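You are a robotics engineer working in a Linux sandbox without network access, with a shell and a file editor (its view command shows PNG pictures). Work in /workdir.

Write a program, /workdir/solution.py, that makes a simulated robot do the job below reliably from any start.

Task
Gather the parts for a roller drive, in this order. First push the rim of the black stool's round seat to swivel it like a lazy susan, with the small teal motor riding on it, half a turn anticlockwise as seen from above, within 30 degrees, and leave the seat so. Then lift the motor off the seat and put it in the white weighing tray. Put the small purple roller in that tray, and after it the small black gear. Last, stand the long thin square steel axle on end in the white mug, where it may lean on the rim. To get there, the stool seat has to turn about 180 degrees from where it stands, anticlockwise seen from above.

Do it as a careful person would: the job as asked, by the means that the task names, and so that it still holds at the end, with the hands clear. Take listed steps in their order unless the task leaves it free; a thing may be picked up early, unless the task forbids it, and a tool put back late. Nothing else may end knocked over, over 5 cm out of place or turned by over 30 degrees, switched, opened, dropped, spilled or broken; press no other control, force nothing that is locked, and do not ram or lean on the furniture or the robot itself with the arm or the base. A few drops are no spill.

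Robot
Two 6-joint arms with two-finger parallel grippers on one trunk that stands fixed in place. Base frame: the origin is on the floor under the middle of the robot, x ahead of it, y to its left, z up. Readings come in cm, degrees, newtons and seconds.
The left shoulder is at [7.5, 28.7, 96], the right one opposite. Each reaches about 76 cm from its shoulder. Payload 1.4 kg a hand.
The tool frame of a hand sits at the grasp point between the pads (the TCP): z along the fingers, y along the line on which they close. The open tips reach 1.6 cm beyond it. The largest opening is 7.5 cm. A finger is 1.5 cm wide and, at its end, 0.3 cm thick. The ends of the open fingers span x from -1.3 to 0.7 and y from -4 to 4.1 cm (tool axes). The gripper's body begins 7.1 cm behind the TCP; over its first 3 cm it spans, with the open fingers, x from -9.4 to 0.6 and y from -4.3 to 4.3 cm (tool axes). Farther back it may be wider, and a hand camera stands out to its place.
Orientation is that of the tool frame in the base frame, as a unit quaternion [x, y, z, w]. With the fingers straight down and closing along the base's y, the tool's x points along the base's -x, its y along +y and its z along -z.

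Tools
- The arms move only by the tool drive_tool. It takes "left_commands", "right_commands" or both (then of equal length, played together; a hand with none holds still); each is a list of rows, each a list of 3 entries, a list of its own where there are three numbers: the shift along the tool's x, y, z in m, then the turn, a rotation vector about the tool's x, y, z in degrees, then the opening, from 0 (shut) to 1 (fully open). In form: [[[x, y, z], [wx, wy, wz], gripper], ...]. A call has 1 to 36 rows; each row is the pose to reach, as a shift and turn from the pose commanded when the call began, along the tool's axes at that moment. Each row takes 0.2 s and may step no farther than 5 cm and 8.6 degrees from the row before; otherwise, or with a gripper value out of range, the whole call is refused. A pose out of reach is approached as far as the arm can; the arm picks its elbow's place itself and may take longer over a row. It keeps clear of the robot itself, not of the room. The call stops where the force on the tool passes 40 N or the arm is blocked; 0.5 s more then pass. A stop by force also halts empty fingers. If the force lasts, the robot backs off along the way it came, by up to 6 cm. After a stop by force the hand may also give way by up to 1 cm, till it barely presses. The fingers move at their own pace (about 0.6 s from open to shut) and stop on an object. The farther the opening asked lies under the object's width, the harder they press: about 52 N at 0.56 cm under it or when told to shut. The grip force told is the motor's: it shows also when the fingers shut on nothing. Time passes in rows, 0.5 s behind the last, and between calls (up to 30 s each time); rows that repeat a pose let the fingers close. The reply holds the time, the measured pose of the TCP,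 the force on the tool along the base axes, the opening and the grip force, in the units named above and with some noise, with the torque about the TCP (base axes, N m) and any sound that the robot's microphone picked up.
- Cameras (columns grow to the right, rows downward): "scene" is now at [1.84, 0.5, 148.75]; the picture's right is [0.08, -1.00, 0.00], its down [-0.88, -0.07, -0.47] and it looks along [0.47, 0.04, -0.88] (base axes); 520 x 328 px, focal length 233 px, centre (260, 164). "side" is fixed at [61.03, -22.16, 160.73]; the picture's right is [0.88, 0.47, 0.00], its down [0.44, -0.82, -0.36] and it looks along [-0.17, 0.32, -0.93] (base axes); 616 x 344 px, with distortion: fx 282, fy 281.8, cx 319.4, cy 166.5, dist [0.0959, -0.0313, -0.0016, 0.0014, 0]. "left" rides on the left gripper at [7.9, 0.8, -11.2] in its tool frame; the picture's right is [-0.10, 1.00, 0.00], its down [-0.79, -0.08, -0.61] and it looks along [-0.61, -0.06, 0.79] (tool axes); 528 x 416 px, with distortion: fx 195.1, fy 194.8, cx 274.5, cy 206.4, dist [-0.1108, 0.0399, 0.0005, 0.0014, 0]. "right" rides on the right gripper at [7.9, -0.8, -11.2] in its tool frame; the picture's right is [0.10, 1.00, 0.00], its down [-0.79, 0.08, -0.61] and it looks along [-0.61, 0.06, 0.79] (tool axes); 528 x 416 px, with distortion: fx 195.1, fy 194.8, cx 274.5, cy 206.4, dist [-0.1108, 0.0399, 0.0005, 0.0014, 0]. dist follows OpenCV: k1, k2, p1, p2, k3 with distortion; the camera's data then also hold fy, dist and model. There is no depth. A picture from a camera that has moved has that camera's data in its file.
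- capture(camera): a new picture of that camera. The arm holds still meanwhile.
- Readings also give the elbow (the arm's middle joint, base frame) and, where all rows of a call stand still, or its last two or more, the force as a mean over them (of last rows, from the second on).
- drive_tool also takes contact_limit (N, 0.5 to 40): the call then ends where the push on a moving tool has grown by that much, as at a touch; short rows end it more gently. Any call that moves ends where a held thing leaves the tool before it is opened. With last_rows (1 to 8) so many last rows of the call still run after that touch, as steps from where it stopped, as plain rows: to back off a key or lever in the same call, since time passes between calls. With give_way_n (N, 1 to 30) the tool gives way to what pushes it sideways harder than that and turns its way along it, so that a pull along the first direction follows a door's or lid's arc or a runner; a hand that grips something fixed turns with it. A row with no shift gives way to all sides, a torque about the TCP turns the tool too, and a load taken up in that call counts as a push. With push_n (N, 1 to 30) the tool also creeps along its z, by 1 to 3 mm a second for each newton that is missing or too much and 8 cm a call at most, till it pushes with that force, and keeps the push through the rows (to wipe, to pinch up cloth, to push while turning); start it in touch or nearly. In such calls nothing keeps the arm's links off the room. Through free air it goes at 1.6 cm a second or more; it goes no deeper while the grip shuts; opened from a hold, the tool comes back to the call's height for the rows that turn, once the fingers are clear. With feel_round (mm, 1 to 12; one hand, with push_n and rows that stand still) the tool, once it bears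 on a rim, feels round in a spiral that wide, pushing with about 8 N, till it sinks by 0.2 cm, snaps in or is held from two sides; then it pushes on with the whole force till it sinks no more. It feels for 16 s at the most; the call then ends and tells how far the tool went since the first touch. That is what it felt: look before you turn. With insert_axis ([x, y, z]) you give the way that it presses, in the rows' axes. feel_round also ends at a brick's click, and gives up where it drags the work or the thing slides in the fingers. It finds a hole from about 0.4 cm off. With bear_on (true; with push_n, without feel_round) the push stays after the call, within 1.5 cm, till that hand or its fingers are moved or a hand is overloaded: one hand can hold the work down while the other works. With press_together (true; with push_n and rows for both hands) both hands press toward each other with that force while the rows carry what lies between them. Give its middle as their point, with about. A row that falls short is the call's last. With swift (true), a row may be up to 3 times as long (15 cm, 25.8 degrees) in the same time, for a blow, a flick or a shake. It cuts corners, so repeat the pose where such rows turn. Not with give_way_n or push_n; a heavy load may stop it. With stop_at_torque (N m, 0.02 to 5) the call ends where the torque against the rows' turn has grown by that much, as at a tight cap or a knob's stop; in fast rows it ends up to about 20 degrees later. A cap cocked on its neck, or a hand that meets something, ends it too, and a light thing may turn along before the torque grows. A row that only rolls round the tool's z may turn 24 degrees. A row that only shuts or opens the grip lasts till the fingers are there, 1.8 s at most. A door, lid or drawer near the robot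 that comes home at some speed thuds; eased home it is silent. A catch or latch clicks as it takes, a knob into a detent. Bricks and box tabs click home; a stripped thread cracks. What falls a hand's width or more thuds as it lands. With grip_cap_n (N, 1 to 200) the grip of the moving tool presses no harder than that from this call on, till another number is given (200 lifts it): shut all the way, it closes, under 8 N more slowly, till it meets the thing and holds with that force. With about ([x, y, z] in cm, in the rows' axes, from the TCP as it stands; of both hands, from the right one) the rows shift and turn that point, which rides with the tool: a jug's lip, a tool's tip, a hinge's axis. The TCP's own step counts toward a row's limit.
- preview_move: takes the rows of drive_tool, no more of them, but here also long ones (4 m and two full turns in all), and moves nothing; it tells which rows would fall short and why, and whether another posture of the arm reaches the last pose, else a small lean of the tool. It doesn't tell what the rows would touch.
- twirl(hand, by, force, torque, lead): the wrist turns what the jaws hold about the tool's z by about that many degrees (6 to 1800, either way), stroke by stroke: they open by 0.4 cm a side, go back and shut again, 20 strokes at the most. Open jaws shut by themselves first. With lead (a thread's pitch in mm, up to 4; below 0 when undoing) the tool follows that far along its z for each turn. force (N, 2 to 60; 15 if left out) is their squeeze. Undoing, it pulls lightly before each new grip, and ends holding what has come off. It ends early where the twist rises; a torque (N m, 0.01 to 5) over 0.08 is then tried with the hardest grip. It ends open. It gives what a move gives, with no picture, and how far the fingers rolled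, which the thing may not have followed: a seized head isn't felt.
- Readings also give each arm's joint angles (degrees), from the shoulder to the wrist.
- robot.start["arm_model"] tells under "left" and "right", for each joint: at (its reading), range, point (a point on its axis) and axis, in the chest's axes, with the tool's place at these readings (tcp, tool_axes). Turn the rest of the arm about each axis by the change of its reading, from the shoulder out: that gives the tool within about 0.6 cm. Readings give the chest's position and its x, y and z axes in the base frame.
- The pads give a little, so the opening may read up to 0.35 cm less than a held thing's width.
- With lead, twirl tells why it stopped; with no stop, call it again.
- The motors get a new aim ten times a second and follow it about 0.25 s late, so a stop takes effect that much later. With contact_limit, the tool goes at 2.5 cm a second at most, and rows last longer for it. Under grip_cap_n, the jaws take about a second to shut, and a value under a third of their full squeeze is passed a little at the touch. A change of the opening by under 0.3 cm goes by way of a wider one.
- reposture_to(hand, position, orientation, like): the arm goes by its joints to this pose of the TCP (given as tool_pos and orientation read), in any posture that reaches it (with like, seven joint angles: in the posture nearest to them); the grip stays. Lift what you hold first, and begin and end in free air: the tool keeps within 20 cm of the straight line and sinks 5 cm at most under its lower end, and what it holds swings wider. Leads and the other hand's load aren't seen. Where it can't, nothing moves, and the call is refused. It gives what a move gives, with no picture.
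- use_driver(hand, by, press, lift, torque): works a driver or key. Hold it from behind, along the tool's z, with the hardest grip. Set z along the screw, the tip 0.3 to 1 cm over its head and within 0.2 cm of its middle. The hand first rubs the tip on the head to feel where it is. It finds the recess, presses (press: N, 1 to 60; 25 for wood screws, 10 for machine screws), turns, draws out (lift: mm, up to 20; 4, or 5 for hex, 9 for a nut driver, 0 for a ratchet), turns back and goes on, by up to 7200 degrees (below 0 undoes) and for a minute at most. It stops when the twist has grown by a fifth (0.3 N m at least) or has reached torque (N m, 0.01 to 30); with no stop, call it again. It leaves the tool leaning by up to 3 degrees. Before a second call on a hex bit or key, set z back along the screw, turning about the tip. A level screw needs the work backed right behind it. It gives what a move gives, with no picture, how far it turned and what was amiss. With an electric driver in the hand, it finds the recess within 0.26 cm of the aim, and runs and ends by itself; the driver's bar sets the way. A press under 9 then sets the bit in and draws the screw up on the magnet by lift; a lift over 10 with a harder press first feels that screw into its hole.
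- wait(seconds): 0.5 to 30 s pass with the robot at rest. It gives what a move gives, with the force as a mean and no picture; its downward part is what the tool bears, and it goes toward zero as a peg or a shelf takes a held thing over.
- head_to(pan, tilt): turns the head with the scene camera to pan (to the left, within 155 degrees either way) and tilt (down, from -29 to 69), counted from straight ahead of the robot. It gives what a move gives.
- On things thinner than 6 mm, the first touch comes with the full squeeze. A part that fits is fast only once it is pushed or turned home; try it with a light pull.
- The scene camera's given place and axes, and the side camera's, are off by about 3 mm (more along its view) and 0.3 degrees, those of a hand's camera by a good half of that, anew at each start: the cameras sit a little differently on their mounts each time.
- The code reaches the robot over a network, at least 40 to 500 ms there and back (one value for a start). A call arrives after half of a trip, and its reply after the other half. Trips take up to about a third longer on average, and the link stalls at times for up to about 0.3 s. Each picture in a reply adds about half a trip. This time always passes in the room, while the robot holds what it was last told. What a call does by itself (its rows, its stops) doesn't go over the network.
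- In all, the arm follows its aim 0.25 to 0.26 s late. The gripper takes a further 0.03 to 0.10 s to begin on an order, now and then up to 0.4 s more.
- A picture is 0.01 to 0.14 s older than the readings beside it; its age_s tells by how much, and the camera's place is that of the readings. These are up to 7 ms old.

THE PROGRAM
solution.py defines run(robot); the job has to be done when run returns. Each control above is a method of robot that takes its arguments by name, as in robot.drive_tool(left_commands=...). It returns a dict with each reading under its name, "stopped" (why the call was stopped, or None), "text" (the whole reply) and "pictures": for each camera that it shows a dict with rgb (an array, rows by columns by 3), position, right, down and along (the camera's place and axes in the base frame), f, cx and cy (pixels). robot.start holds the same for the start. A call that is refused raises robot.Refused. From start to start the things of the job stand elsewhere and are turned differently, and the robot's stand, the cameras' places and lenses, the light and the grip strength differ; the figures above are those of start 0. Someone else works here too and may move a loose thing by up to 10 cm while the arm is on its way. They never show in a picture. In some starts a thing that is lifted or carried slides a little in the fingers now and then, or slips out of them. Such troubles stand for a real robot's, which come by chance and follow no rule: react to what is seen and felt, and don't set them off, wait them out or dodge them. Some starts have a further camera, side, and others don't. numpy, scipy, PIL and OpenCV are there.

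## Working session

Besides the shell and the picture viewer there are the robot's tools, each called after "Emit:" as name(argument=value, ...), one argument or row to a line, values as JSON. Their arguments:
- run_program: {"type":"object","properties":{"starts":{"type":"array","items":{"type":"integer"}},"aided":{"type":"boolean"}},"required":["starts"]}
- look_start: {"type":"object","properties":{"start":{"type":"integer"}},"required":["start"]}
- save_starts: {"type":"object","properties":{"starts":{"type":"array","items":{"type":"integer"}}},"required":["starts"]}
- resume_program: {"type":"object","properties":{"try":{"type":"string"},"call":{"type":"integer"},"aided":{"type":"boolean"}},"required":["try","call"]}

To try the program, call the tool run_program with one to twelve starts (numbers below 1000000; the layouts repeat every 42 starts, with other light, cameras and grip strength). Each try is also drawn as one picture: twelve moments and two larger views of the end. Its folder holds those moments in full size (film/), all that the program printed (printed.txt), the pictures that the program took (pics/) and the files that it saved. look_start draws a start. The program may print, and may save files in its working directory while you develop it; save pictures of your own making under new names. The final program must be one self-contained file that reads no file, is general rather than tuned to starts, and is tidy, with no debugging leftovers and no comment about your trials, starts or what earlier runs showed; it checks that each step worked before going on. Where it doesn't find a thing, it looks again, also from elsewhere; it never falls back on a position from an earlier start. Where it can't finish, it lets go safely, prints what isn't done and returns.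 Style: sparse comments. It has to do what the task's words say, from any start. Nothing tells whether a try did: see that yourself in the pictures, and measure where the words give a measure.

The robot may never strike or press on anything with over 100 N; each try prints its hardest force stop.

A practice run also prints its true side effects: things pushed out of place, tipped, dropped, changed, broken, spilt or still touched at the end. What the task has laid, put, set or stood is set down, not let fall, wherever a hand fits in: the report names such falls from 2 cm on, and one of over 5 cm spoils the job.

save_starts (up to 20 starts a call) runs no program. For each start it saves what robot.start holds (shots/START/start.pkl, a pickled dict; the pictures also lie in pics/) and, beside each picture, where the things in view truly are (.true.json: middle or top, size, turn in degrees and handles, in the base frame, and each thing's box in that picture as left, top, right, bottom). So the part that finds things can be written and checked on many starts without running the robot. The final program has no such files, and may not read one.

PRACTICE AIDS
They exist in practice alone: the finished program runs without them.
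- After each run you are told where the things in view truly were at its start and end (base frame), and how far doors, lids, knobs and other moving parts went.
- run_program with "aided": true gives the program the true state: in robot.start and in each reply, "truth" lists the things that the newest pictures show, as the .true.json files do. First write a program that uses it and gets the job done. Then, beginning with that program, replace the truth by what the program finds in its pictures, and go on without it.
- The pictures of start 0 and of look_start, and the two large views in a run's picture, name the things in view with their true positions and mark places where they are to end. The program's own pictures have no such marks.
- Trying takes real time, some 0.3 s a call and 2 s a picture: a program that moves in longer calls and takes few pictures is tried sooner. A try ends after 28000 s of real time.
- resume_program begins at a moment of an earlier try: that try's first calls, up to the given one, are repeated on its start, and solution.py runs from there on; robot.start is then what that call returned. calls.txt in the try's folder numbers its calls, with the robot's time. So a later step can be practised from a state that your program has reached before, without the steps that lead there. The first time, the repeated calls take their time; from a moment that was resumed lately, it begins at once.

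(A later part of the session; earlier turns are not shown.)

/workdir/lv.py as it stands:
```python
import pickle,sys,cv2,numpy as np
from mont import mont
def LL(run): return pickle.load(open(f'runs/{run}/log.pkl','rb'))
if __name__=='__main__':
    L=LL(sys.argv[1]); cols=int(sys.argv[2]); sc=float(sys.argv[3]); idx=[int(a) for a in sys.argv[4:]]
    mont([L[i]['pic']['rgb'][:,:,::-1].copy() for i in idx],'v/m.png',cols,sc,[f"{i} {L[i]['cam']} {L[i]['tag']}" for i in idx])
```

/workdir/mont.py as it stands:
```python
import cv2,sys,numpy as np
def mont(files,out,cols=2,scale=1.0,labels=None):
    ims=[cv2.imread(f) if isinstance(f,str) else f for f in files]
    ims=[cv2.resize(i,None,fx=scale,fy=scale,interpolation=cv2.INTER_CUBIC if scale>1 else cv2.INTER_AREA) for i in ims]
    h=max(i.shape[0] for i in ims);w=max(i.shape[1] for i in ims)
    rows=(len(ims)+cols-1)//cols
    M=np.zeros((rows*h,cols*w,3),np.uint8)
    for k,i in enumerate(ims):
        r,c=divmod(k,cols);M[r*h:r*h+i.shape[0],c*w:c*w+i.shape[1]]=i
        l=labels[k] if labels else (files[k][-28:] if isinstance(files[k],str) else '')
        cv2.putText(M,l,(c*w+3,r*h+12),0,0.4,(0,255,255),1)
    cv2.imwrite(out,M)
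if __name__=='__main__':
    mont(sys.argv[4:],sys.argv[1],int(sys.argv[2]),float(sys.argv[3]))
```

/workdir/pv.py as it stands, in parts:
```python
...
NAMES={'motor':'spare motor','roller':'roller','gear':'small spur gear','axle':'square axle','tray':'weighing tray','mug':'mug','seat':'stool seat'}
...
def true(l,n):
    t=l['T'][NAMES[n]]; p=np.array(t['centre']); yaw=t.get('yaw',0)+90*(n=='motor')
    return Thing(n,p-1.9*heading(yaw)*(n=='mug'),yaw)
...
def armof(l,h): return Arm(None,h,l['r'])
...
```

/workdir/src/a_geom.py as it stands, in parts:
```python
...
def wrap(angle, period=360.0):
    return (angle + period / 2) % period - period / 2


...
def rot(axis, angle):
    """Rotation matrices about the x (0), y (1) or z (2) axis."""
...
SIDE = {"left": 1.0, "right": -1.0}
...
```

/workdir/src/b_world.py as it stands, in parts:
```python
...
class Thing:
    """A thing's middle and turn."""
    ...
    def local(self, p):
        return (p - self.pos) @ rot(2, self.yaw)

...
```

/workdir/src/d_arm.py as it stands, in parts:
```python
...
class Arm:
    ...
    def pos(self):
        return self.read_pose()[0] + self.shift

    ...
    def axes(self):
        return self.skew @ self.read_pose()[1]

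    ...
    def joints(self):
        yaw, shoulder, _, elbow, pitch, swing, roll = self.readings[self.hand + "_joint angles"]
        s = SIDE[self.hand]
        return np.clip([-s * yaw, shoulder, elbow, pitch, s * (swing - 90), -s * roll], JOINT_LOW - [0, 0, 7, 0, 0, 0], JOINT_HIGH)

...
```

```bash
cd /workdir; cut -c1-190 runs/012_start0/out.txt
```

```text
  spot tray [70.44  7.02 76.25] err [ 0.34 -0.08  0.05] 1 pic 1 call 6 
  spot mug [56.21 21.08 78.75] err [-0.02  0.08  0.05] -1 pic 1 call 6 
  spot motor [43.42 -7.54 51.15] err [ 0.32 -0.04  0.05] 3 pic 1 call 6 
  spot axle [ 67.02 -19.93  74.3 ] err [-0.08  0.07  0.  ] 0 pic 1 call 6 
  spot bottle [56.7  34.81 84.8 ] err [-0.3  -0.19  0.2 ] 0 pic 1 call 6 
  spot roller [55.7  -7.88 75.  ] err [0.4  0.02 0.  ] 0 pic 1 call 6 
  spot gear [52.18 10.01 74.65] err [0.28 0.01 0.05] -0 pic 1 call 6 
  right tw 0 195.0..252.5 touch 16.0 end 16.4 z 47.2 droop [0. 0. 0.] F [-8.4, -1.9, 5.2] [-4.8, -4.2, 6.0]
  spot motor [50.01 -6.27 51.15] err [ 0.41 -0.07  0.05] 0 pic 2 call 15 
stroke 44 extra 4 off 0.4 total 48
  right tw 0 202.5..252.5 touch 16.7 end 16.5 z 47.0 droop [0. 0. 0.] F [-5.3, -2.3, 4.8] [-4.3, -1.2, 0.6]
  spot motor [52.62 -2.57 51.15] err [0.32 0.13 0.05] -1 pic 3 call 23 
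stroke 37 extra -5 off 0.1 total 81
  right tw 0 197.5..252.5 touch 16.2 end 16.5 z 47.3 droop [0. 0. 0.] F [-6.4, -2.1, 5.4] [-3.1, -4.2, 4.1]
  spot motor [51.9   4.29 51.15] err [0.3  0.19 0.05] -0 pic 4 call 31 
stroke 43 extra 10 off 0.4 total 134
  right tw 0 200.0..252.5 touch 16.6 end 16.5 z 47.1 droop [0. 0. 0.] F [-5.4, -2.5, 4.6] [-6.2, -3.4, 8.2]
  spot motor [47.95  7.35 51.15] err [0.25 0.15 0.05] 3 pic 5 call 39 
stroke 39 extra 1 off 0.5 total 174
  spot motor [47.94  7.34 51.15] err [0.24 0.14 0.05] 2 pic 6 call 40 
pick motor left cost 3.2 way [55.38 48.69 16.45  0.05] q [-24.  89.  98. -55. -20.  39.]
  close motor left 0.71 shift [ 0.69  0.1  -0.74] skew [3.  0.5 0.9]
  close motor left 0.64 shift [ 0.18  0.32 -0.03] skew [-0.7 -0.1 -0.9]
  gripped motor w 3.94 obj [48.0, 7.1, 51.3] tilt 4 in read tool [1.32 0.3  2.34] held_at None call 54 pic 9
  lifted motor w 3.87 obj [45.0, 9.9, 54.7] tilt 4 in read tool [1.31 0.   2.47] held_at [ 0.74 -0.    1.65] call 58 pic 10
tray plan motor cost 2.6 [ -2.2    1.45   0.    35.16   1.72 -14.08  -1.61  -2.49   2.93  -2.02] q [-20.  80.  36.   9.   1. -14.]
  face left [164.22 -39.79 173.58  25.51] 1.6
  close tray left 0.53 shift [ 0.26  0.17 -0.91] skew [ 3.1  1.4 -2.1]
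tray plan motor cost 2.1 [ -2.16   1.4    0.    36.1    2.12 -14.28  -0.64  -2.59   3.24  -1.79] q [-20.  76.  43.   5.   2. -17.]
  close tray left 0.70 shift [ 0.05 -0.05 -0.25] skew [0.6 0.4 0.9]
tray plan motor cost 2.2 [ -2.16   1.55   0.    35.03  -0.82 -15.29  -0.85  -2.53   3.22  -1.75] q [-19.  75.  47.   1.  -3. -17.]
    lower 0.2 at [ 0.3  -0.02  0.39] moved 0.57 droop [ 0.8  -0.19  0.92] F [-3.0, 0.9, 1.1]
    lower 1.0 at [ 0.57 -0.1   0.37] moved 0.02 droop [ 0.8  -0.19  0.92] F [-4.1, 1.7, 2.0]
lowered to [ 0.57 -0.1   0.37]
  down motor w 3.87 obj [72.9, 4.6, 76.8] tilt 25 in read tool [1.54 0.17 2.66] held_at [ 0.74 -0.    1.65] call 73 pic 13
  released motor w 4.67 obj [72.9, 4.6, 75.9] tilt 0 in read tool [ 7.91  2.54 10.15] held_at None call 78 pic 14
  face left [178.77 -25.19 -42.37  25.45] 0.7
  close tray left 0.81 shift [ 0.29  0.79 -0.58] skew [ 1.5  0.9 -2.6]
    in tray motor 0.44
  tray has motor err [-0.07 -0.04  0.  ] true local [ 2.73 -1.9  -0.3 ] tilt 0
  spot roller [55.67 -7.88 75.  ] err [0.37 0.02 0.  ] 0 pic 16 call 84 
pick roller left cost 0.0 way [-0.53 33.55 -0.05  0.  ] q [-37.  74.  41.  31.  -0.   0.]
  close roller left 0.95 shift [ 0.37  0.89 -0.9 ] skew [ 3.2 -0.5  0.7]
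  close roller left 0.95 shift [ 0.21 -0.04 -0.16] skew [-0.3 -0.5 -0. ]
    lower 0.2 at [ 0.27 -0.19  1.22] moved 0.02 droop [-0.03 -0.18  0.23] F [-0.7, 0.6, 2.2]
    lower 1.0 at [ 0.23 -0.21  0.15] moved 1.07 droop [-0.03 -0.18  0.23] F [4.1, -3.8, 1.0]
    lower 1.8 at [ 0.22 -0.17 -0.38] moved 0.53 droop [-0.03 -0.18  0.23] F [3.9, -2.5, 2.4]
    lower 2.6 at [ 0.17 -0.18 -0.48] moved 0.10 droop [-0.03 -0.18  0.23] F [-7.9, 7.0, 5.8]
  gripped roller w 2.35 obj [55.6, -8.2, 75.0] tilt 1 in read tool [0.97 0.87 1.  ] held_at None call 106 pic 19
  lifted roller w 2.35 obj [52.6, -6.0, 79.3] tilt 3 in read tool [1.05 0.74 1.13] held_at [0.6  0.   0.39] call 109 pic 20
tray plan roller cost 2.8 [ 3.16  1.87  1.27 45.1  -4.17 -7.91  2.29 -1.86] q [-20.  76.  39.  20.  -6.  -7.]
  face left [-22.37  41.64  -8.57  24.15] 1.3
  close tray left 0.74 shift [ 0.17  0.06 -0.73] skew [ 3.6  1.9 -1.7]
tray plan roller cost 2.1 [ 3.    1.92  0.71 45.78 -2.84 -9.61  2.31 -1.86] q [-20.  73.  47.  13.  -5. -11.]
  close tray left 0.71 shift [ 0.08  0.29 -0.19] skew [ 0.5 -0.2  0.8]
tray plan roller cost 2.1 [ 3.01  1.88  0.72 46.09 -2.23 -9.64  2.23 -1.86] q [-20.  73.  46.  14.  -5. -11.]
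lowered to [ 0.05 -0.04  0.02]
  down roller w 2.35 obj [67.6, 5.2, 76.2] tilt 14 in read tool [0.96 0.42 1.08] held_at [0.6  0.   0.39] call 121 pic 23
  released roller w 3.15 obj [67.6, 5.2, 75.3] tilt 0 in read tool [6.13 2.05 8.62] held_at None call 129 pic 24
  face left [175.5  -25.12 -46.03  25.34] 0.7
  close tray left 0.80 shift [ 0.56  0.62 -0.66] skew [ 2.2  0.3 -2.6]
    in tray motor 0.46
    in tray roller 0.64
  tray has motor err [ 0.64 -0.33  0.  ] true local [ 2.71 -1.8  -0.3 ] tilt 0
  tray has roller err [ 0.19 -0.32 -0.05] true local [-2.61 -2.03 -0.9 ] tilt 0
  spot gear [52.17 10.03 74.65] err [0.27 0.03 0.05] -0 pic 26 call 134 
pick gear left cost 0.0 way [70.78 29.95 -0.01  0.  ] q [-29.  59.  68.  45.  29. -75.]
  close gear left 0.96 shift [ 0.17  0.65 -0.24] skew [ 2.4  0.6 -0.4]
  close gear left 0.95 shift [ 0.07 -0.14 -0.2 ] skew [ 0.2  0.2 -0.4]
    lower 0.2 at [ 0.11 -0.01  0.24] moved 0.67 droop [-0.09  0.08 -0.32] F [-1.4, 0.7, 1.6]
    lower 1.0 at [ 0.1  -0.09 -0.37] moved 0.61 droop [-0.09  0.08 -0.32] F [-3.9, 1.9, 2.9]
    lower 1.8 at [ 0.11 -0.08 -0.41] moved 0.04 droop [-0.09  0.08 -0.32] F [-2.8, 1.6, 5.1]
  gripped gear w 3.82 obj [52.1, 9.8, 74.6] tilt 0 in read tool [-0.28  0.32  1.42] held_at None call 153 pic 29
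  lifted gear w 3.82 obj [50.2, 8.5, 79.3] tilt 2 in read tool [-0.4   0.34  1.63] held_at [0.  0.  1.2] call 158 pic 30
tray plan gear cost 2.9 [  1.57  -1.33   1.01  45.01  17.09 -16.07] q [-23.  78.  36.  22.  20. -19.]
  face left [-0.14 43.76 -1.79 24.03] 1.3
  close tray left 0.73 shift [ 0.09  0.07 -0.67] skew [ 3.3  2.  -1.6]
tray plan gear cost 2.8 [  1.6   -1.31   1.09  45.2   17.59 -15.6 ] q [-23.  74.  44.  16.  20. -22.]
  close tray left 0.73 shift [-0.03 -0.11 -0.12] skew [0.  0.3 0.1]
tray plan gear cost 2.8 [  1.61  -1.33   1.13  45.11  18.72 -15.63] q [-23.  74.  44.  16.  21. -22.]
lowered to [-0.1   0.05 -0.2 ]
  down gear w 3.82 obj [69.2, 8.4, 76.6] tilt 20 in read tool [0.38 0.18 1.59] held_at [0.  0.  1.2] call 173 pic 33
  released gear w 4.62 obj [69.0, 8.6, 74.9] tilt 0 in read tool [6.59 0.5  8.91] held_at None call 181 pic 34
  face left [180.   -26.11 -40.59  25.46] 0.7
  close tray left 0.83 shift [ 0.45 -0.06 -0.6 ] skew [ 2.2  0.5 -2.8]
    in tray motor 0.52
    in tray roller 0.63
    in tray gear 0.79
  tray has motor err [-0.05 -0.06  0.  ] true local [ 2.8  -1.93 -0.3 ] tilt 0
  tray has roller err [ 0.29 -0.12 -0.05] true local [-2.55 -2.68 -0.9 ] tilt 0
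  tray has gear err [0.07 0.06 0.  ] true local [-1.61  1.39 -1.3 ] tilt 0
  spot axle [ 67.03 -19.94  74.3 ] err [-0.07  0.06  0.  ] 0 pic 36 call 187 
pick axle right cost 12.7 way [-159.52   20.6     0.08   -1.5 ] q [11. 72. 41. 46. -3.  9.]
  close axle right 0.75 shift [0.28 0.14 0.37] skew [ 0.1 -1.1 -1.7]
  close axle right 0.71 shift [-0.33  0.01  0.08] skew [-0.1 -0.2  0.6]
    lower 0.2 at [ 0.17 -0.05  0.42] moved 0.43 droop [ 0.04 -0.22 -0.09] F [-2.5, -0.1, 1.3]
    lower 1.0 at [ 0.28 -0.01 -0.08] moved 0.50 droop [ 0.04 -0.22 -0.09] F [-2.9, 0.2, 2.5]
    lower 1.8 at [ 0.27 -0.01 -0.1 ] moved 0.02 droop [ 0.04 -0.22 -0.09] F [-5.8, -1.0, 4.5]
  MOVED axle [ 0.  -0.9  0. ] -1.0 call 205
  gripped axle w 0.5 obj [67.1, -20.9, 74.3] tilt 0 in read tool [-4.7  -0.37  2.6 ] held_at None call 205 pic 39
  lifted axle w 0.5 obj [64.1, -20.7, 77.7] tilt 5 in read tool [-3.4  -0.37  3.55] held_at [-4.42  0.    3.23] call 209 pic 40
handover [ 58.  -8.  84.  68. -16.  12.   1.  15.] 0.7032611416460507
  offer axle w 5.52 obj [55.9, -12.2, 82.6] tilt 16 in read tool [ 5.1  -0.08  5.18] held_at None call 216 pic 41
  around axle w 5.52 obj [55.9, -12.3, 82.6] tilt 16 in read tool [5.11 0.21 1.25] held_at None call 218 pic 42
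  both hold w 0.43 obj [55.9, -12.3, 82.7] tilt 19 in read tool [5.07 1.2  1.14] held_at None call 220 pic 43
  taken w 0.42 obj [55.6, -11.9, 81.5] tilt 22 in read tool [5.07 1.42 1.05] held_at [5.36 0.   1.45] call 223 pic 44
standing 1.0000029132923753 [-13.  24. 129. -48.   9.  -3.] [-0. -0. -1.]
  face right [ 79.32  59.76 -72.76  29.96] 0.0
  close mug right 0.78 shift [-1.15  0.68  0.83] skew [ 2.1 -2.5 -1.5]
  close mug right 0.74 shift [0.18 0.05 0.26] skew [-0.5  0.4  0.3]
  NOT SPOTTED mug False pic 48
  foot [0.61 0.42] [-1.42  0.59  8.79] [-0.06  0.05 -1.  ]
  close mug right 0.72 shift [0.02 0.03 0.08] skew [-0.2  0.3 -0.3]
  NOT SPOTTED mug False pic 50
  foot [0.42 0.36] [-0.28  0.42  6.07] [-0.07  0.07 -1.  ]
    lower 0.2 at [ 0.11 -0.04  0.14] moved 2.59 droop [ 0.09 -0.11  0.09] F [-0.1, 0.7, 2.4]
    lower 1.0 at [ 0.12 -0.08 -0.64] moved 0.78 droop [ 0.09 -0.11  0.09] F [-1.2, 0.8, 2.6]
    lower 1.8 at [ 0.41 -0.14 -0.65] moved 0.01 droop [ 0.09 -0.11  0.09] F [-0.7, 0.8, 4.4]
    lower 2.6 at [ 0.73 -0.15 -0.61] moved -0.04 droop [ 0.09 -0.11  0.09] F [2.2, 0.3, 3.5]
  standing w 0.42 obj [58.2, 20.3, 84.8] tilt 92 in read tool [5.91 0.46 0.62] held_at [5.36 0.   1.45] call 245 pic 51
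  left standing w 7.5 obj [59.3, 20.0, 84.7] tilt 93 in read tool [ 6.56  0.21 13.7 ] held_at None call 251 pic 52
  close mug right 0.73 shift [-0.42  0.09  0.03] skew [ 0.1  0.  -1.6]
  standing 0.72 0.61
Done.
cpu 45 calls 256 pics 55
```

```bash
cd /workdir && cut -c1-190 runs/012_start13/out.txt | grep -v "lower" | sed -n '20,200p'
```

```text
  right tw 0 207.5..250.0 touch 16.8 end 16.7 z 47.3 droop [0. 0. 0.] F [-7.8, -4.9, 11.2] [-5.3, -1.9, 5.1]
  spot motor [45.85  8.01 51.15] err [0.45 0.11 0.05] -1 pic 6 call 47 
stroke 32 extra 2 off 0.3 total 178
  spot motor [45.85  8.01 51.15] err [0.45 0.11 0.05] -1 pic 7 call 48 
pick motor left cost 3.1 way [-88.04  34.03  19.59  -0.01] q [-26.  83. 100. -38. -17.  55.]
  close motor left 0.78 shift [ 0.75  1.86 -1.22] skew [-0.3  2.9 -0.2]
  close motor left 0.82 shift [0.13 0.37 0.1 ] skew [ 0.2  0.6 -0.9]
  MOVED motor [ 0.8 -0.2  0.3] 0.0 call 61
  gripped motor w 3.9 obj [46.2, 7.7, 51.4] tilt 7 in read tool [ 3.12 -0.05  2.01] held_at None call 61 pic 10
  lifted motor w 3.81 obj [43.5, 10.3, 55.3] tilt 8 in read tool [ 2.95 -0.4   2.21] held_at [ 0.94 -0.    1.9 ] call 65 pic 11
tray plan motor cost 18.0 [ 1.29  0.37  0.64 19.48 -8.1  25.84 -3.6   1.65 -2.7  -2.14] q [-17.  87.  31.  -8.  -8.  26.]
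  face left [-27.02  47.43  15.26  27.2 ] 2.1
  close tray left 0.42 shift [-0.23  0.67 -1.68] skew [1.1 4.4 0.6]
tray plan motor cost 14.3 [ 0.62  0.45  0.04 22.29 -4.96 23.91 -3.56  2.84 -3.43 -2.02] q [-19.  83.  37. -12.  -4.  24.]
  close tray left 0.56 shift [ 0.42  0.03 -0.81] skew [ 0.4  1.2 -1.1]
tray plan motor cost 14.6 [ 0.99  0.52  0.32 20.75 -3.34 23.11 -3.32  2.79 -3.02 -2.01] q [-19.  80.  43. -18.  -1.  23.]
  down motor w 3.81 obj [78.1, 7.5, 77.6] tilt 34 in read tool [ 3.82 -0.27  2.19] held_at [ 0.94 -0.    1.9 ] call 83 pic 14
  released motor w 4.59 obj [78.3, 7.6, 75.9] tilt 0 in read tool [11.87 -3.49  7.65] held_at None call 88 pic 15
  face left [167.32 -34.36 -57.99  27.83] 2.0
  close tray left 0.78 shift [ 0.92  1.06 -1.77] skew [1.4 4.1 0.3]
    in tray motor 0.64
  tray has motor err [ 0.08 -0.13  0.  ] true local [-1.75 -0.42 -0.3 ] tilt 0
  spot roller [56.14 14.47 75.  ] err [0.84 0.17 0.  ] -0 pic 17 call 93 
pick roller left cost 0.0 way [-37.91  30.04  -0.02   0.  ] q [-13.  55.  78.  24. -19.  38.]
  close roller left 0.96 shift [ 0.57  1.12 -1.04] skew [-1.   1.8 -1.1]
  close roller left 0.96 shift [ 0.08  0.01 -0.02] skew [ 0.7 -0.  -0.5]
  MOVED roller [0.7 0.5 0. ] -6.0 call 109
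  gripped roller w 2.31 obj [56.0, 14.8, 75.0] tilt 0 in read tool [1.45 0.42 0.88] held_at None call 109 pic 20
  lifted roller w 2.31 obj [54.0, 15.8, 80.5] tilt 2 in read tool [1.29 0.07 1.18] held_at [ 0.24 -0.    0.63] call 113 pic 21
tray plan roller cost 12.2 [-2.87 -1.18  2.2  27.96  3.98 -9.42 -3.26  2.33] q [-20.  84.  31.   2.   4. -10.]
  face left [-15.13  50.61  -5.43  24.64] 1.5
  close tray left 0.63 shift [ 0.2   0.94 -1.57] skew [ 1.5  5.  -0.4]
tray plan roller cost 11.8 [ -2.94  -1.34   2.07  28.11   1.43 -11.29  -3.64   2.15] q [-21.  79.  44. -10.   3. -11.]
  close tray left 0.64 shift [ 0.15 -0.04 -0.65] skew [0.2 0.5 0.2]
tray plan roller cost 11.8 [ -2.96  -1.26   2.08  28.23   2.1  -11.14  -3.56   2.19] q [-21.  77.  46. -11.   3. -11.]
  down roller w 2.31 obj [74.3, 5.4, 77.6] tilt 36 in read tool [2.1  1.4  1.61] held_at [ 0.24 -0.    0.63] call 123 pic 24
  released roller w 3.12 obj [75.1, 5.0, 75.3] tilt 0 in read tool [8.2  2.15 7.76] held_at None call 129 pic 25
  face left [ -22.68   33.88 -120.59   27.53] 1.9
  close tray left 0.80 shift [ 0.59  0.22 -1.44] skew [ 0.1  5.4 -0.5]
    in tray motor 0.62
    in tray roller 0.66
  tray has motor err [ 0.12 -0.1   0.  ] true local [-1.87 -0.61 -0.3 ] tilt 0
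  tray has roller err [ 0.41  0.05 -0.05] true local [ 1.7   1.83 -0.9 ] tilt 0
  spot gear [53.81 23.96 74.65] err [0.71 0.16 0.05] -0 pic 27 call 133 
pick gear left cost 0.0 way [61.77 29.94 -0.01  0.  ] q [-13.  52.  83.  33.  27. -64.]
  close gear left 0.98 shift [ 0.25  0.66 -0.37] skew [ 0.1  1.8 -0.5]
  close gear left 0.97 shift [ 0.17 -0.03 -0.11] skew [ 0.4  0.6 -0.8]
  MOVED gear [ 0.6 -0.4  0. ] 1.0 call 149
  gripped gear w 3.84 obj [53.7, 23.4, 74.6] tilt 0 in read tool [0.31 0.4  1.83] held_at None call 149 pic 30
  lifted gear w 3.84 obj [51.5, 22.2, 78.9] tilt 3 in read tool [0.16 0.56 2.06] held_at [0.13 0.   1.11] call 152 pic 31
tray plan gear cost 8.8 [ -3.99   0.63   0.    38.14 -13.79  46.13] q [-18.  82.  34.  12. -15.  47.]
  face left [-31.68  45.77  45.11  25.27] 1.4
  close tray left 0.62 shift [ 0.41  1.34 -1.59] skew [ 1.   5.  -0.4]
tray plan gear cost 8.7 [ -3.99   0.94   0.    38.13 -14.47  45.13] q [-19.  76.  48.  -1. -14.  45.]
  close tray left 0.63 shift [ 0.09 -0.1  -0.31] skew [ 0.5  0.2 -0.4]
tray plan gear cost 8.7 [ -3.99   1.31   0.    38.03 -14.67  45.26] q [-18.  74.  51.  -3. -14.  45.]
  MOVED motor [-0.7  0.2  0. ] 0.0 call 164
  MOVED roller [-0.8  0.2  0. ] -1.0 call 164
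  MOVED tray [-0.8  0.2  0. ] -1.0 call 164
  down gear w 3.84 obj [73.6, 7.2, 79.0] tilt 40 in read tool [ 2.09 -0.5   2.11] held_at [0.13 0.   1.11] call 164 pic 34
  MOVED motor [-2.   0.3  0. ] -1.0 call 170
  MOVED roller [-2.1  0.3  0. ] 0.0 call 170
  MOVED tray [-2.   0.3  0. ] 0.0 call 170
  released gear w 4.65 obj [69.2, 9.4, 76.3] tilt 121 in read tool [ 8.02 -5.12  4.3 ] held_at None call 170 pic 35
  face left [ -21.22   32.49 -117.15   28.12] 1.8
  close tray left 0.82 shift [ 3.09 -0.21 -1.52] skew [-0.8  4.6  0.4]
    in tray motor 0.6
    in tray roller 0.68
    in tray gear 0.39
  tray has motor err [ 0.1  -0.09  0.  ] true local [-1.96 -0.63 -0.3 ] tilt 0
  tray has roller err [ 0.46 -0.   -0.05] true local [ 1.77  1.85 -0.9 ] tilt 0
  tray has gear err [ 0.26  0.13 -1.4 ] true local [ 4.42 -2.29  0.1 ] tilt 121
  spot axle [ 67.03 -15.    74.3 ] err [-0.07 -0.    0.  ] 0 pic 37 call 174 
pick axle right cost 12.9 way [-101.82   23.19    0.21   -1.5 ] q [16. 73. 40. 44. -6. 14.]
  close axle right 0.83 shift [-0.4  -0.43  0.1 ] skew [-0.   0.5  2.6]
  close axle right 0.79 shift [-0.09 -0.09  0.04] skew [ 0.2 -0.2 -0.1]
  gripped axle w 0.51 obj [67.1, -15.1, 74.3] tilt 0 in read tool [-3.9  -0.15  3.5 ] held_at None call 190 pic 40
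  lifted axle w 0.51 obj [65.0, -15.1, 78.0] tilt 3 in read tool [-3.88 -0.3   3.68] held_at [-4.34  0.    3.52] call 195 pic 41
handover [ 60.  -4.  84.  49. -16.  12.   1.  15.] 1.9820149709617314
  offer axle w 5.55 obj [56.8, -7.6, 82.5] tilt 19 in read tool [ 4.94 -0.07  5.78] held_at None call 206 pic 42
  around axle w 5.55 obj [56.8, -7.6, 82.5] tilt 19 in read tool [5.12 0.15 1.65] held_at None call 208 pic 43
  both hold w 0.45 obj [56.5, -7.7, 82.0] tilt 18 in read tool [5.4  1.77 1.6 ] held_at None call 210 pic 44
  taken w 0.45 obj [56.5, -7.4, 81.1] tilt 20 in read tool [5.44 1.91 1.53] held_at [5.37 0.   1.4 ] call 213 pic 45
standing 1.6205325270418354 [ -3.  68.  54. -22.   0.  -0.] [ 0.09 -0.   -1.  ]
  face right [ 60.47  71.79 -98.17  33.5 ] 0.7
  close mug right 0.79 shift [ 0.17  0.31 -0.21] skew [-1.6 -0.6 -1. ]
  close mug right 0.75 shift [0.09 0.19 0.  ] skew [-0.2 -0.   0.2]
  foot [0.6  0.61] [-1.33 -0.02  8.78] [-0.    0.01 -1.  ]
  close mug right 0.73 shift [ 0.03  0.09 -0.04] skew [ 0.1  0.2 -0.1]
  foot [0.6  0.45] [-0.98 -0.06  6.67] [-0.04 -0.01 -1.  ]
  standing w 0.45 obj [81.6, 26.2, 84.7] tilt 89 in read tool [ 8.47 -0.05  1.49] held_at [5.37 0.   1.4 ] call 238 pic 52
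  left standing w 7.5 obj [77.5, 27.9, 83.2] tilt 80 in read tool [10.08  1.39  9.54] held_at None call 244 pic 53
  close mug right 0.74 shift [ 0.1  -0.02 -0.11] skew [-0.1 -0.3  0.6]
  standing 0.22 0.14
  NOT SPOTTED axle True pic 56
  spot axle [ 55.04 -29.63  74.3 ] err [-22.46 -57.53  -8.9 ] 22 pic 57 call 253 BAD
pick axle right cost 12.0 way [175.88   0.22  -0.05   1.5 ] q [ 0. 60. 67. 53. -0.  1.]
  close axle right 0.43 shift [0.05 0.01 0.26] skew [0.1 0.  0.9]
  spot axle [ 54.86 -29.63  74.3 ] err [-22.64 -57.53  -8.9 ] 22 pic 59 call 258 BAD
  spot axle [ 54.86 -29.63  74.3 ] err [-22.64 -57.53  -8.9 ] 22 pic 59 call 258 BAD
Setback: the axle did not show where it was expected
  spot axle [ 55.08 -29.63  74.3 ] err [-22.42 -57.53  -8.9 ] 21 pic 60 call 259 BAD
  spot axle [ 55.08 -29.63  74.3 ] err [-22.42 -57.53  -8.9 ] 21 pic 60 call 259 BAD
pick axle right cost 12.0 way [107.01   0.04   0.01   1.5 ] q [ 0. 60. 66. 54.  0.  1.]
  close axle right 0.44 shift [-0.09  0.03  0.16] skew [-0.1 -0.7  0.9]
  spot axle [ 55.13 -29.63  74.3 ] err [-22.37 -57.53  -8.9 ] 22 pic 62 call 264 BAD
  spot axle [ 55.13 -29.63  74.3 ] err [-22.37 -57.53  -8.9 ] 22 pic 62 call 264 BAD
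Setback: the axle did not show where it was expected
  spot axle [ 55.   -29.63  74.3 ] err [-22.5  -57.53  -8.9 ] 21 pic 63 call 265 BAD
  spot axle [ 55.   -29.63  74.3 ] err [-22.5  -57.53  -8.9 ] 21 pic 63 call 265 BAD
pick axle right cost 12.0 way [34.8   0.   -0.05  1.5 ] q [ 0. 60. 66. 54. -0.  1.]
  close axle right 0.42 shift [-0.17  0.07  0.33] skew [-0.1 -0.3  0.7]
  close axle right 0.44 shift [-1.68 -0.27 -0.09] skew [-0.2  0.   1.3]
  gripped axle w 0.0 obj [77.5, 27.9, 83.2] tilt 80 in read tool [-23.26  59.06  -6.82] held_at None call 281 pic 66
Setback: the fingers missed the axle
  spot axle [ 55.02 -29.63  74.3 ] err [-22.48 -57.53  -8.9 ] 22 pic 67 call 285 BAD
  spot axle [ 55.02 -29.63  74.3 ] err [-22.48 -57.53  -8.9 ] 22 pic 67 call 285 BAD
pick axle right cost 12.0 way [175.88   0.22  -0.05   1.5 ] q [ 0. 60. 67. 53. -0.  1.]
  close axle right 0.44 shift [0.09 0.05 0.05] skew [-0.1 -0.6  1.2]
  close axle right 0.36 shift [ 0.13 -0.07  0.03] skew [-0.1 -0.3 -0.2]
  gripped axle w 0.66 obj [77.5, 27.9, 83.2] tilt 80 in read tool [-26.88  58.23  -7.79] held_at None call 298 pic 70
  lifted axle w 0.63 obj [77.5, 27.9, 83.2] tilt 80 in read tool [-26.42  58.13  -3.46] held_at [-5.28  0.    1.4 ] call 302 pic 71
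handover [ 60.  -6.  84.  40. -16.  13.   1.   0.] 2.5709180593790064
  offer axle w 5.49 obj [77.5, 27.9, 83.2] tilt 80 in read tool [-33.19  14.6   -7.75] held_at None call 315 pic 72
  around axle w 5.49 obj [77.5, 27.9, 83.2] tilt 80 in read tool [-33.09  14.82 -11.79] held_at None call 321 pic 73
  both hold w 0.0 obj [77.5, 27.9, 83.2] tilt 80 in read tool [-33.06  14.74 -11.8 ] held_at None call 323 pic 74
Setback: the fingers missed the axle
handover [ 60.  -6.  84.  40. -16.  13.   1.   0.] 2.5709180593790064
  offer axle w 5.52 obj [77.5, 27.9, 83.2] tilt 80 in read tool [-33.08  14.78  -7.92] held_at None call 339 pic 75
  around axle w 5.52 obj [77.5, 27.9, 83.2] tilt 80 in read tool [-33.01  14.67 -12.  ] held_at None call 344 pic 76
  both hold w 0.0 obj [77.5, 27.9, 83.2] tilt 80 in read tool [-33.08  14.51 -11.97] held_at None call 346 pic 77
Setback: the fingers missed the axle
handover [ 60.  -6.  84.  40. -16.  13.   1.   0.] 2.5709180593790064
  offer axle w 5.49 obj [77.5, 27.9, 83.2] tilt 80 in read tool [-33.05  14.95  -7.7 ] held_at None call 361 pic 78
  around axle w 5.49 obj [77.5, 27.9, 83.2] tilt 80 in read tool [-33.07  14.62 -11.95] held_at None call 367 pic 79
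  both hold w 0.0 obj [77.5, 27.9, 83.2] tilt 80 in read tool [-33.17  14.37 -11.87] held_at None call 369 pic 80
Setback: the fingers missed the axle
handover [ 60.  -6.  84.  40. -16.  13.   1.   0.] 2.5709180593790064
  offer axle w 5.46 obj [77.5, 27.9, 83.2] tilt 80 in read tool [-33.1   14.55  -8.01] held_at None call 385 pic 81
  STOP 386 stopped in row 3 (right hand): the held thing left the tool; the commanded pose is now the measured one ['drive', 'run_through', 'line', 'settle', 'hand_over', 'stand_axle']
Setback: stopped in row 3 (right hand): the held thing left the tool; the commanded pose is now the measured one
handover [ 60.  -6.  84.  40. -16.  13.   1.   0.] 2.5709180593790064
Setback: the axle slipped out of the right hand
Not done: stand the axle in the mug
cpu 76 calls 390 pics 82
```

```bash
cd /workdir && python3 lv.py 012_start13 3 1.0 46 50 54 47 55 58 && cut -c1-190 runs/012_start13/out.txt | grep -A8 "foot .0.6  0.45"
```

```text
  foot [0.6  0.45] [-0.98 -0.06  6.67] [-0.04 -0.01 -1.  ]
    lower 0.2 at [ 0.63 -0.01  2.82] moved 0.12 droop [ 0.22  0.22 -0.35] F [-4.3, -0.8, 3.4]
  standing w 0.45 obj [81.6, 26.2, 84.7] tilt 89 in read tool [ 8.47 -0.05  1.49] held_at [5.37 0.   1.4 ] call 238 pic 52
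  left standing w 7.5 obj [77.5, 27.9, 83.2] tilt 80 in read tool [10.08  1.39  9.54] held_at None call 244 pic 53
  close mug right 0.74 shift [ 0.1  -0.02 -0.11] skew [-0.1 -0.3  0.6]
  standing 0.22 0.14
  NOT SPOTTED axle True pic 56
  spot axle [ 55.04 -29.63  74.3 ] err [-22.46 -57.53  -8.9 ] 22 pic 57 call 253 BAD
pick axle right cost 12.0 way [175.88   0.22  -0.05   1.5 ] q [ 0. 60. 67. 53. -0.  1.]
```

View /workdir/v/m.png

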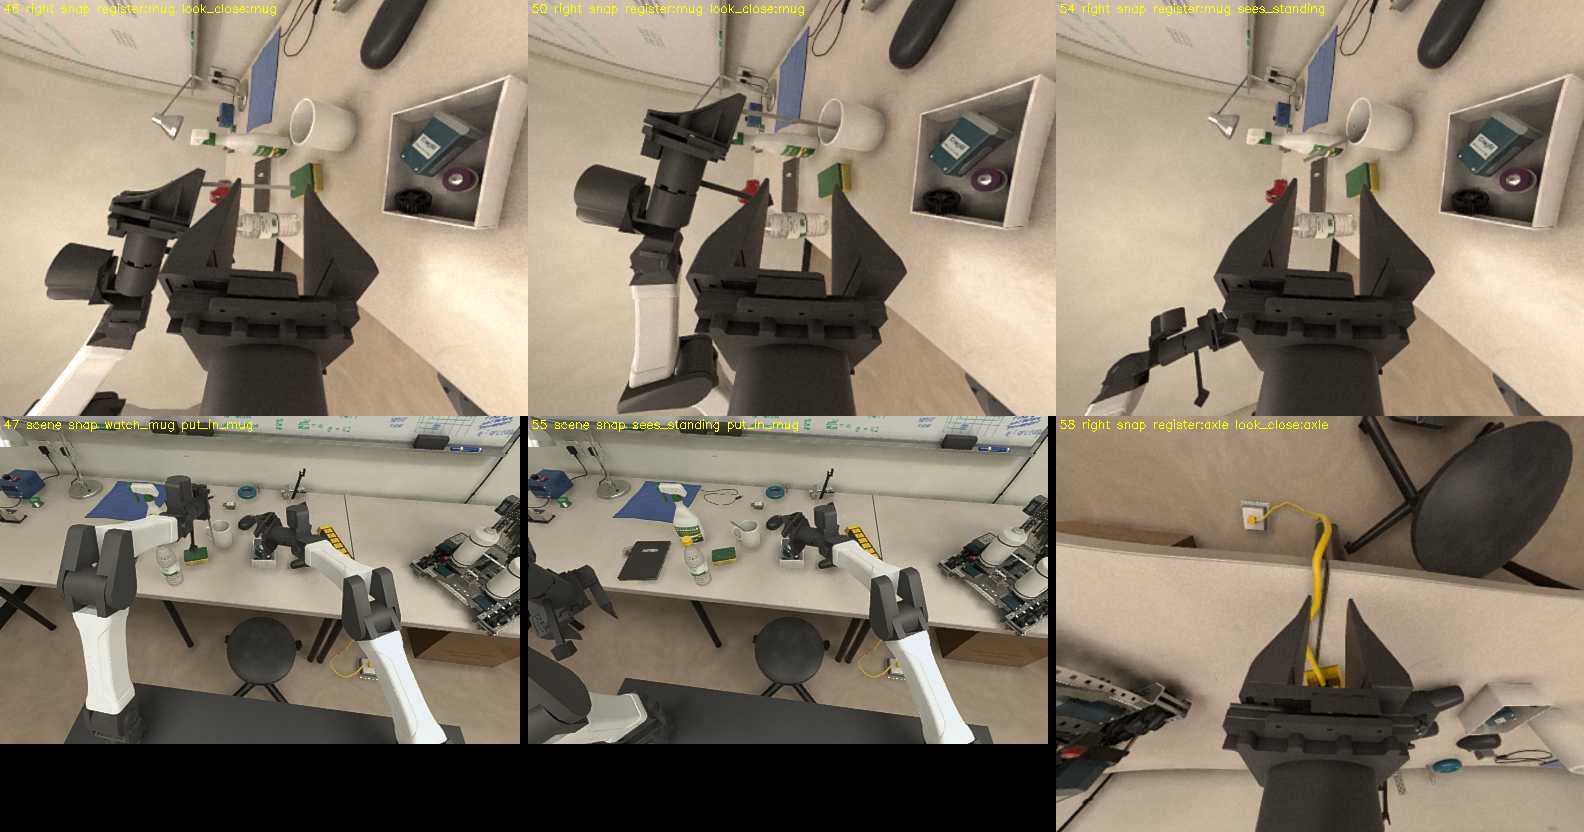

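```bash
cd /workdir && cat > an1.py <<'EOF'
from pv import *
def bel(l,h):
    a=armof(l,h); vars(a).update(l['arms'][h]); return a
if __name__=='__main__':
  for run in sorted(sum([glob.glob(f'runs/{p}*') for p in sys.argv[1:]],[])):
    run=run[5:]; L=LL(run); print('==',run)
    for i,l in enumerate(L):
        if l['tag'].startswith('down'):
            n=l['tag'].split()[1]; a=bel(l,l['cam']); B=Thing('tray',*l['things']['tray']); T=true(L[i-1],'tray'); T.yaw=B.yaw+wrap(T.yaw-B.yaw,180)
            b=B.local(a.pos+a.axes@a.held_at); t=T.local(true(l,n).pos)
            print(i,n,'believed',b,'true',t,'err(base)',rot(2,B.yaw)@(t-b),'tray moved',true(l,'tray').pos-T.pos,'after',true(L[i+1],'tray').pos-T.pos,'elbow',a.joints[2],'fall',round(true(l,n).pos[2]-true(L[i+1],n).pos[2],1))
        if 'look_at_foot' in l['tag'] or 'watch_mug' in l['tag'] or l['tag']=='standing':
            h=[h for h in SIDE if l['arms'][h]['held']][0]; a=bel(l,h)
            print(i,l['tag'][:18],'axle mid rel mug believed',a.pos+a.axes@a.held_at-l['things']['mug'][0],'true',true(l,'axle').pos-true(l,'mug').pos,'tilt',l['T'][NAMES['axle']]['tilt'],'q',a.joints.round())
EOF
python3 an1.py 012; grep -h "foot\|standing [0-9]" runs/012*/out.txt; cut -c1-190 runs/012_start14/out.txt | grep -v lower | sed -n '/spot axle/,$p' | tail -42
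```

```text
== 012_start0
13 motor believed [-2.72  1.54  0.56] true [-3.19  1.98  0.6 ] err(base) [ 0.39 -0.51  0.04] tray moved [ 0.4 -0.1  0. ] after [ 0.4 -0.2  0. ] elbow 39.0 fall 0.9
23 roller believed [ 2.94  1.91 -0.17] true [2.6  2.13 0.  ] err(base) [ 0.3  -0.28  0.17] tray moved [0. 0. 0.] after [ 0.  -0.1  0. ] elbow 46.7 fall 0.9
33 gear believed [ 1.69 -1.35  0.08] true [ 1.53 -1.38  0.4 ] err(base) [0.16 0.01 0.32] tray moved [ 0.3 -0.1  0. ] after [-0.1  0.2  0. ] elbow 51.0 fall 1.7
46 snap watch_mug put axle mid rel mug believed [-10.12   1.68  18.82] true [-11.03   2.09  18.4 ] tilt 92 q [-14. -15. 136. -15.  10.  -3.]
48 snap look_at_foot  axle mid rel mug believed [ 0.12 -0.09 18.92] true [-0.83  0.19 18.5 ] tilt 92 q [-13.   8. 115. -17.   9.  -3.]
50 snap look_at_foot  axle mid rel mug believed [ 1.48 -0.59 17.14] true [ 0.47 -0.11 16.8 ] tilt 92 q [-13.  12. 113. -18.   9.  -3.]
51 standing axle mid rel mug believed [ 2.87 -1.24  6.42] true [ 1.97 -0.71  6.1 ] tilt 92 q [-14.  29. 123. -49.  10.  -3.]
== 012_start1
14 motor believed [0.65 0.94 2.67] true [1.23 0.82 2.8 ] err(base) [0.57 0.16 0.13] tray moved [0. 0. 0.] after [0. 0. 0.] elbow 28.3 fall 3.1
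24 roller believed [-4.15 -2.02  1.22] true [-3.59 -2.06  1.5 ] err(base) [0.52 0.23 0.28] tray moved [0. 0. 0.] after [0. 0. 0.] elbow 31.7 fall 2.4
34 gear believed [-3.5   0.31  1.3 ] true [-3.3  0.4  1.3] err(base) [0.14 0.17 0.  ] tray moved [-0.1  0.   0. ] after [-0.8  0.4  0. ] elbow 38.4 fall 1.3
47 snap watch_mug put axle mid rel mug believed [-10.49   1.1   18.52] true [-9.99  0.93 17.9 ] tilt 89 q [-13.  -2. 126. -18.  16.  -5.]
49 snap look_at_foot  axle mid rel mug believed [ 0.   -0.09 18.72] true [ 0.51 -0.17 18.1 ] tilt 89 q [-12.  20. 100. -14.  16.  -4.]
50 standing axle mid rel mug believed [0.84 0.11 6.54] true [1.41 0.03 6.1 ] tilt 88 q [-11.  35. 112. -44.  15.  -4.]
== 012_start13
14 motor believed [1.26 0.24 1.43] true [1.54 0.34 1.4 ] err(base) [ 0.28  0.13 -0.03] tray moved [0. 0. 0.] after [0. 0. 0.] elbow 34.8 fall 1.7
24 roller believed [-3.03 -1.3   1.36] true [-2.45 -1.35  1.4 ] err(base) [0.58 0.   0.04] tray moved [0. 0. 0.] after [0. 0. 0.] elbow 47.4 fall 2.3
34 gear believed [-3.53  1.23  2.85] true [-2.96  0.51  2.8 ] err(base) [ 0.62 -0.66 -0.05] tray moved [-0.8  0.2  0. ] after [-2.8  0.5  0. ] elbow 61.3 fall 2.7
47 snap watch_mug put axle mid rel mug believed [-12.05   0.3   17.91] true [-11.53   0.1   14.8 ] tilt 89 q [ -3.  30.  92. -22.  -0.  -0.]
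49 snap look_at_foot  axle mid rel mug believed [-1.77  0.08 18.87] true [-1.53 -0.1  15.6 ] tilt 89 q [-3. 58. 42.  1. -0. -0.]
51 snap look_at_foot  axle mid rel mug believed [-1.07  0.17 16.9 ] true [-0.93 -0.   13.6 ] tilt 89 q [-3. 61. 41. -2. -0. -0.]
52 standing axle mid rel mug believed [1.36 0.18 9.05] true [1.77 0.1  6.  ] tilt 89 q [ -3.  70.  45. -20.  -0.  -0.]
== 012_start14
15 motor believed [2.25 0.04 0.55] true [2.4  0.18 0.5 ] err(base) [ 0.01  0.21 -0.05] tray moved [0. 0. 0.] after [0. 0. 0.] elbow 29.2 fall 0.8
25 roller believed [-1.85 -2.62 -0.71] true [-2.   -2.93 -0.7 ] err(base) [ 0.12 -0.32  0.01] tray moved [0. 0. 0.] after [-0.5 -0.4  0. ] elbow 34.3 fall 0.2
35 gear believed [-1.61  0.17 -0.43] true [-1.62  0.1  -0.5 ] err(base) [ 0.04 -0.06 -0.07] tray moved [0. 0. 0.] after [-0.2  0.   0. ] elbow 38.4 fall 0.8
51 snap watch_mug put axle mid rel mug believed [-10.59  -1.03  17.93] true [-12.41  -1.47  17.4 ] tilt 88 q [ 29.  35.  84.  63. -68. -90.]
53 snap look_at_foot  axle mid rel mug believed [-0.03  0.09 18.6 ] true [-1.81 -0.17 18.1 ] tilt 89 q [  24.   56.   47.   64.  -69. -104.]
55 snap look_at_foot  axle mid rel mug believed [ 1.37  0.52 17.7 ] true [-0.41  0.33 17.2 ] tilt 89 q [  24.   62.   37.   67.  -69. -105.]
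56 standing axle mid rel mug believed [1.8  0.33 6.48] true [0.09 0.03 6.1 ] tilt 90 q [  24.   67.   54.   43.  -70. -106.]
standing 1.0000029132923753 [-13.  24. 129. -48.   9.  -3.] [-0. -0. -1.]
  foot [0.61 0.42] [-1.42  0.59  8.79] [-0.06  0.05 -1.  ]
  foot [0.42 0.36] [-0.28  0.42  6.07] [-0.07  0.07 -1.  ]
  standing 0.72 0.61
standing 1.0000030722990625 [-12.  34. 113. -41.  15.  -4.] [ 0.  0. -1.]
  foot [0.85 0.66] [ 0.17 -0.29  7.75] [-0.04 -0.01 -1.  ]
  standing 0.56 0.08
standing 1.6205325270418354 [ -3.  68.  54. -22.   0.  -0.] [ 0.09 -0.   -1.  ]
  foot [0.6  0.61] [-1.33 -0.02  8.78] [-0.    0.01 -1.  ]
  foot [0.6  0.45] [-0.98 -0.06  6.67] [-0.04 -0.01 -1.  ]
  standing 0.22 0.14
standing 1.000008474244208 [  24.   63.   63.   40.  -70. -106.] [ 0.  0. -1.]
standing 1.00000705708341 [  24.   61.   66.   36.  -69. -108.] [ 0. -0. -1.]
standing 1.0000256993860819 [  24.   63.   62.   41.  -69. -105.] [-0. -0. -1.]
  foot [0.76 0.  ] [-1.33 -0.35  8.  ] [ 0.02 -0.03 -1.  ]
  foot [0.81 0.  ] [-0.13  0.23  7.63] [-0.01 -0.01 -1.  ]
  standing 0.59 0.00
    in tray roller 0.63
    in tray gear 0.8
  tray has motor err [-0.14  0.13  0.  ] true local [-3.75  0.21 -0.3 ] tilt 0
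  tray has roller err [ 0.18 -0.13 -0.05] true local [ 1.48  3.32 -0.9 ] tilt 0
  tray has gear err [ 0.19 -0.09  0.  ] true local [ 1.48  0.07 -1.3 ] tilt 0
  spot axle [ 38.71 -61.32  74.3 ] err [-1.69  0.28  0.  ] -1 pic 38 call 194 
pick axle right cost 0.7 way [-31.81  19.98   0.13  -1.5 ] q [-43.  36. 112.  12.  -1.   3.]
  close axle right 0.88 shift [-1.15  0.39  0.13] skew [-0.4 -0.3 -3.8]
  close axle right 0.83 shift [-0.24 -0.05  0.07] skew [-0.1 -0.1 -0.2]
  MOVED axle [-0.6 -0.6  0. ] 0.0 call 210
  gripped axle w 0.51 obj [39.8, -62.2, 74.3] tilt 1 in read tool [-4.83 -0.28  3.14] held_at None call 210 pic 41
  lifted axle w 0.51 obj [39.2, -60.7, 79.2] tilt 2 in read tool [-4.76 -0.15  3.22] held_at [-4.62  0.    3.14] call 213 pic 42
standing 1.000008474244208 [  24.   63.   63.   40.  -70. -106.] [ 0.  0. -1.]
  STOP 214 stopped in row 11 (right hand): the held thing left the tool; the commanded pose is now the measured one ['drive', 'run_through', 'follow', 'travel', 'go', 'watch_mug', 'put_in_mu
Setback: the axle slipped out of the right hand
  spot axle [ 38.06 -59.25  74.3 ] err [-1.24  0.05  0.  ] -1 pic 43 call 216 
pick axle right cost 0.7 way [-31.81  19.98   0.13  -1.5 ] q [-41.  33. 117.  10.  -3.   9.]
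  close axle right 0.89 shift [-0.73  0.16  0.1 ] skew [-0.1  0.2 -3.6]
  close axle right 0.86 shift [-0.2  -0.11 -0.02] skew [-0. -0.  0.]
  MOVED axle [-0.5 -0.7  0. ] 0.0 call 233
  gripped axle w 0.51 obj [38.8, -60.0, 74.3] tilt 1 in read tool [-4.85 -0.19  3.18] held_at None call 233 pic 46
  lifted axle w 0.51 obj [38.1, -58.5, 79.4] tilt 2 in read tool [-4.83 -0.25  3.3 ] held_at [-4.42  0.    3.11] call 236 pic 47
standing 1.00000705708341 [  24.   61.   66.   36.  -69. -108.] [ 0. -0. -1.]
  face left [-82.31  73.95  74.86  42.46] 3.0
  close mug left 0.27 shift [-1.36 -0.19  1.58] skew [-5.   4.3 -1.1]
  spot mug [ 61.45 -25.23  78.75] err [-1.66 -0.1   0.05] 3 pic 49 call 243 
Setback: the mug did not show where it was expected
standing 1.0000256993860819 [  24.   63.   62.   41.  -69. -105.] [-0. -0. -1.]
  face left [-82.73  74.3   73.2   42.47] 3.1
  close mug left 0.60 shift [-0.68  1.5  -2.27] skew [2.5 9.3 1.9]
  close mug left 0.60 shift [ 0.1  -0.06 -0.2 ] skew [-0.4  0.4 -0.1]
  NOT SPOTTED mug False pic 53
  foot [0.76 0.  ] [-1.33 -0.35  8.  ] [ 0.02 -0.03 -1.  ]
  close mug left 0.61 shift [ 0.11  0.09 -0.12] skew [-0.3  0.2 -0.1]
  NOT SPOTTED mug False pic 55
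  foot [0.81 0.  ] [-0.13  0.23  7.63] [-0.01 -0.01 -1.  ]
  standing w 0.51 obj [63.2, -25.1, 84.8] tilt 90 in read tool [-4.76  0.15  3.4 ] held_at [-4.42  0.    3.11] call 258 pic 56
  left standing w 7.49 obj [60.8, -23.4, 83.2] tilt 116 in read tool [-6.42  1.14  6.84] held_at None call 264 pic 57
  close mug left 0.61 shift [-0.18 -0.09 -0.1 ] skew [-0.2  0.3  0.5]
  standing 0.59 0.00
Done.
cpu 49 calls 271 pics 60
```

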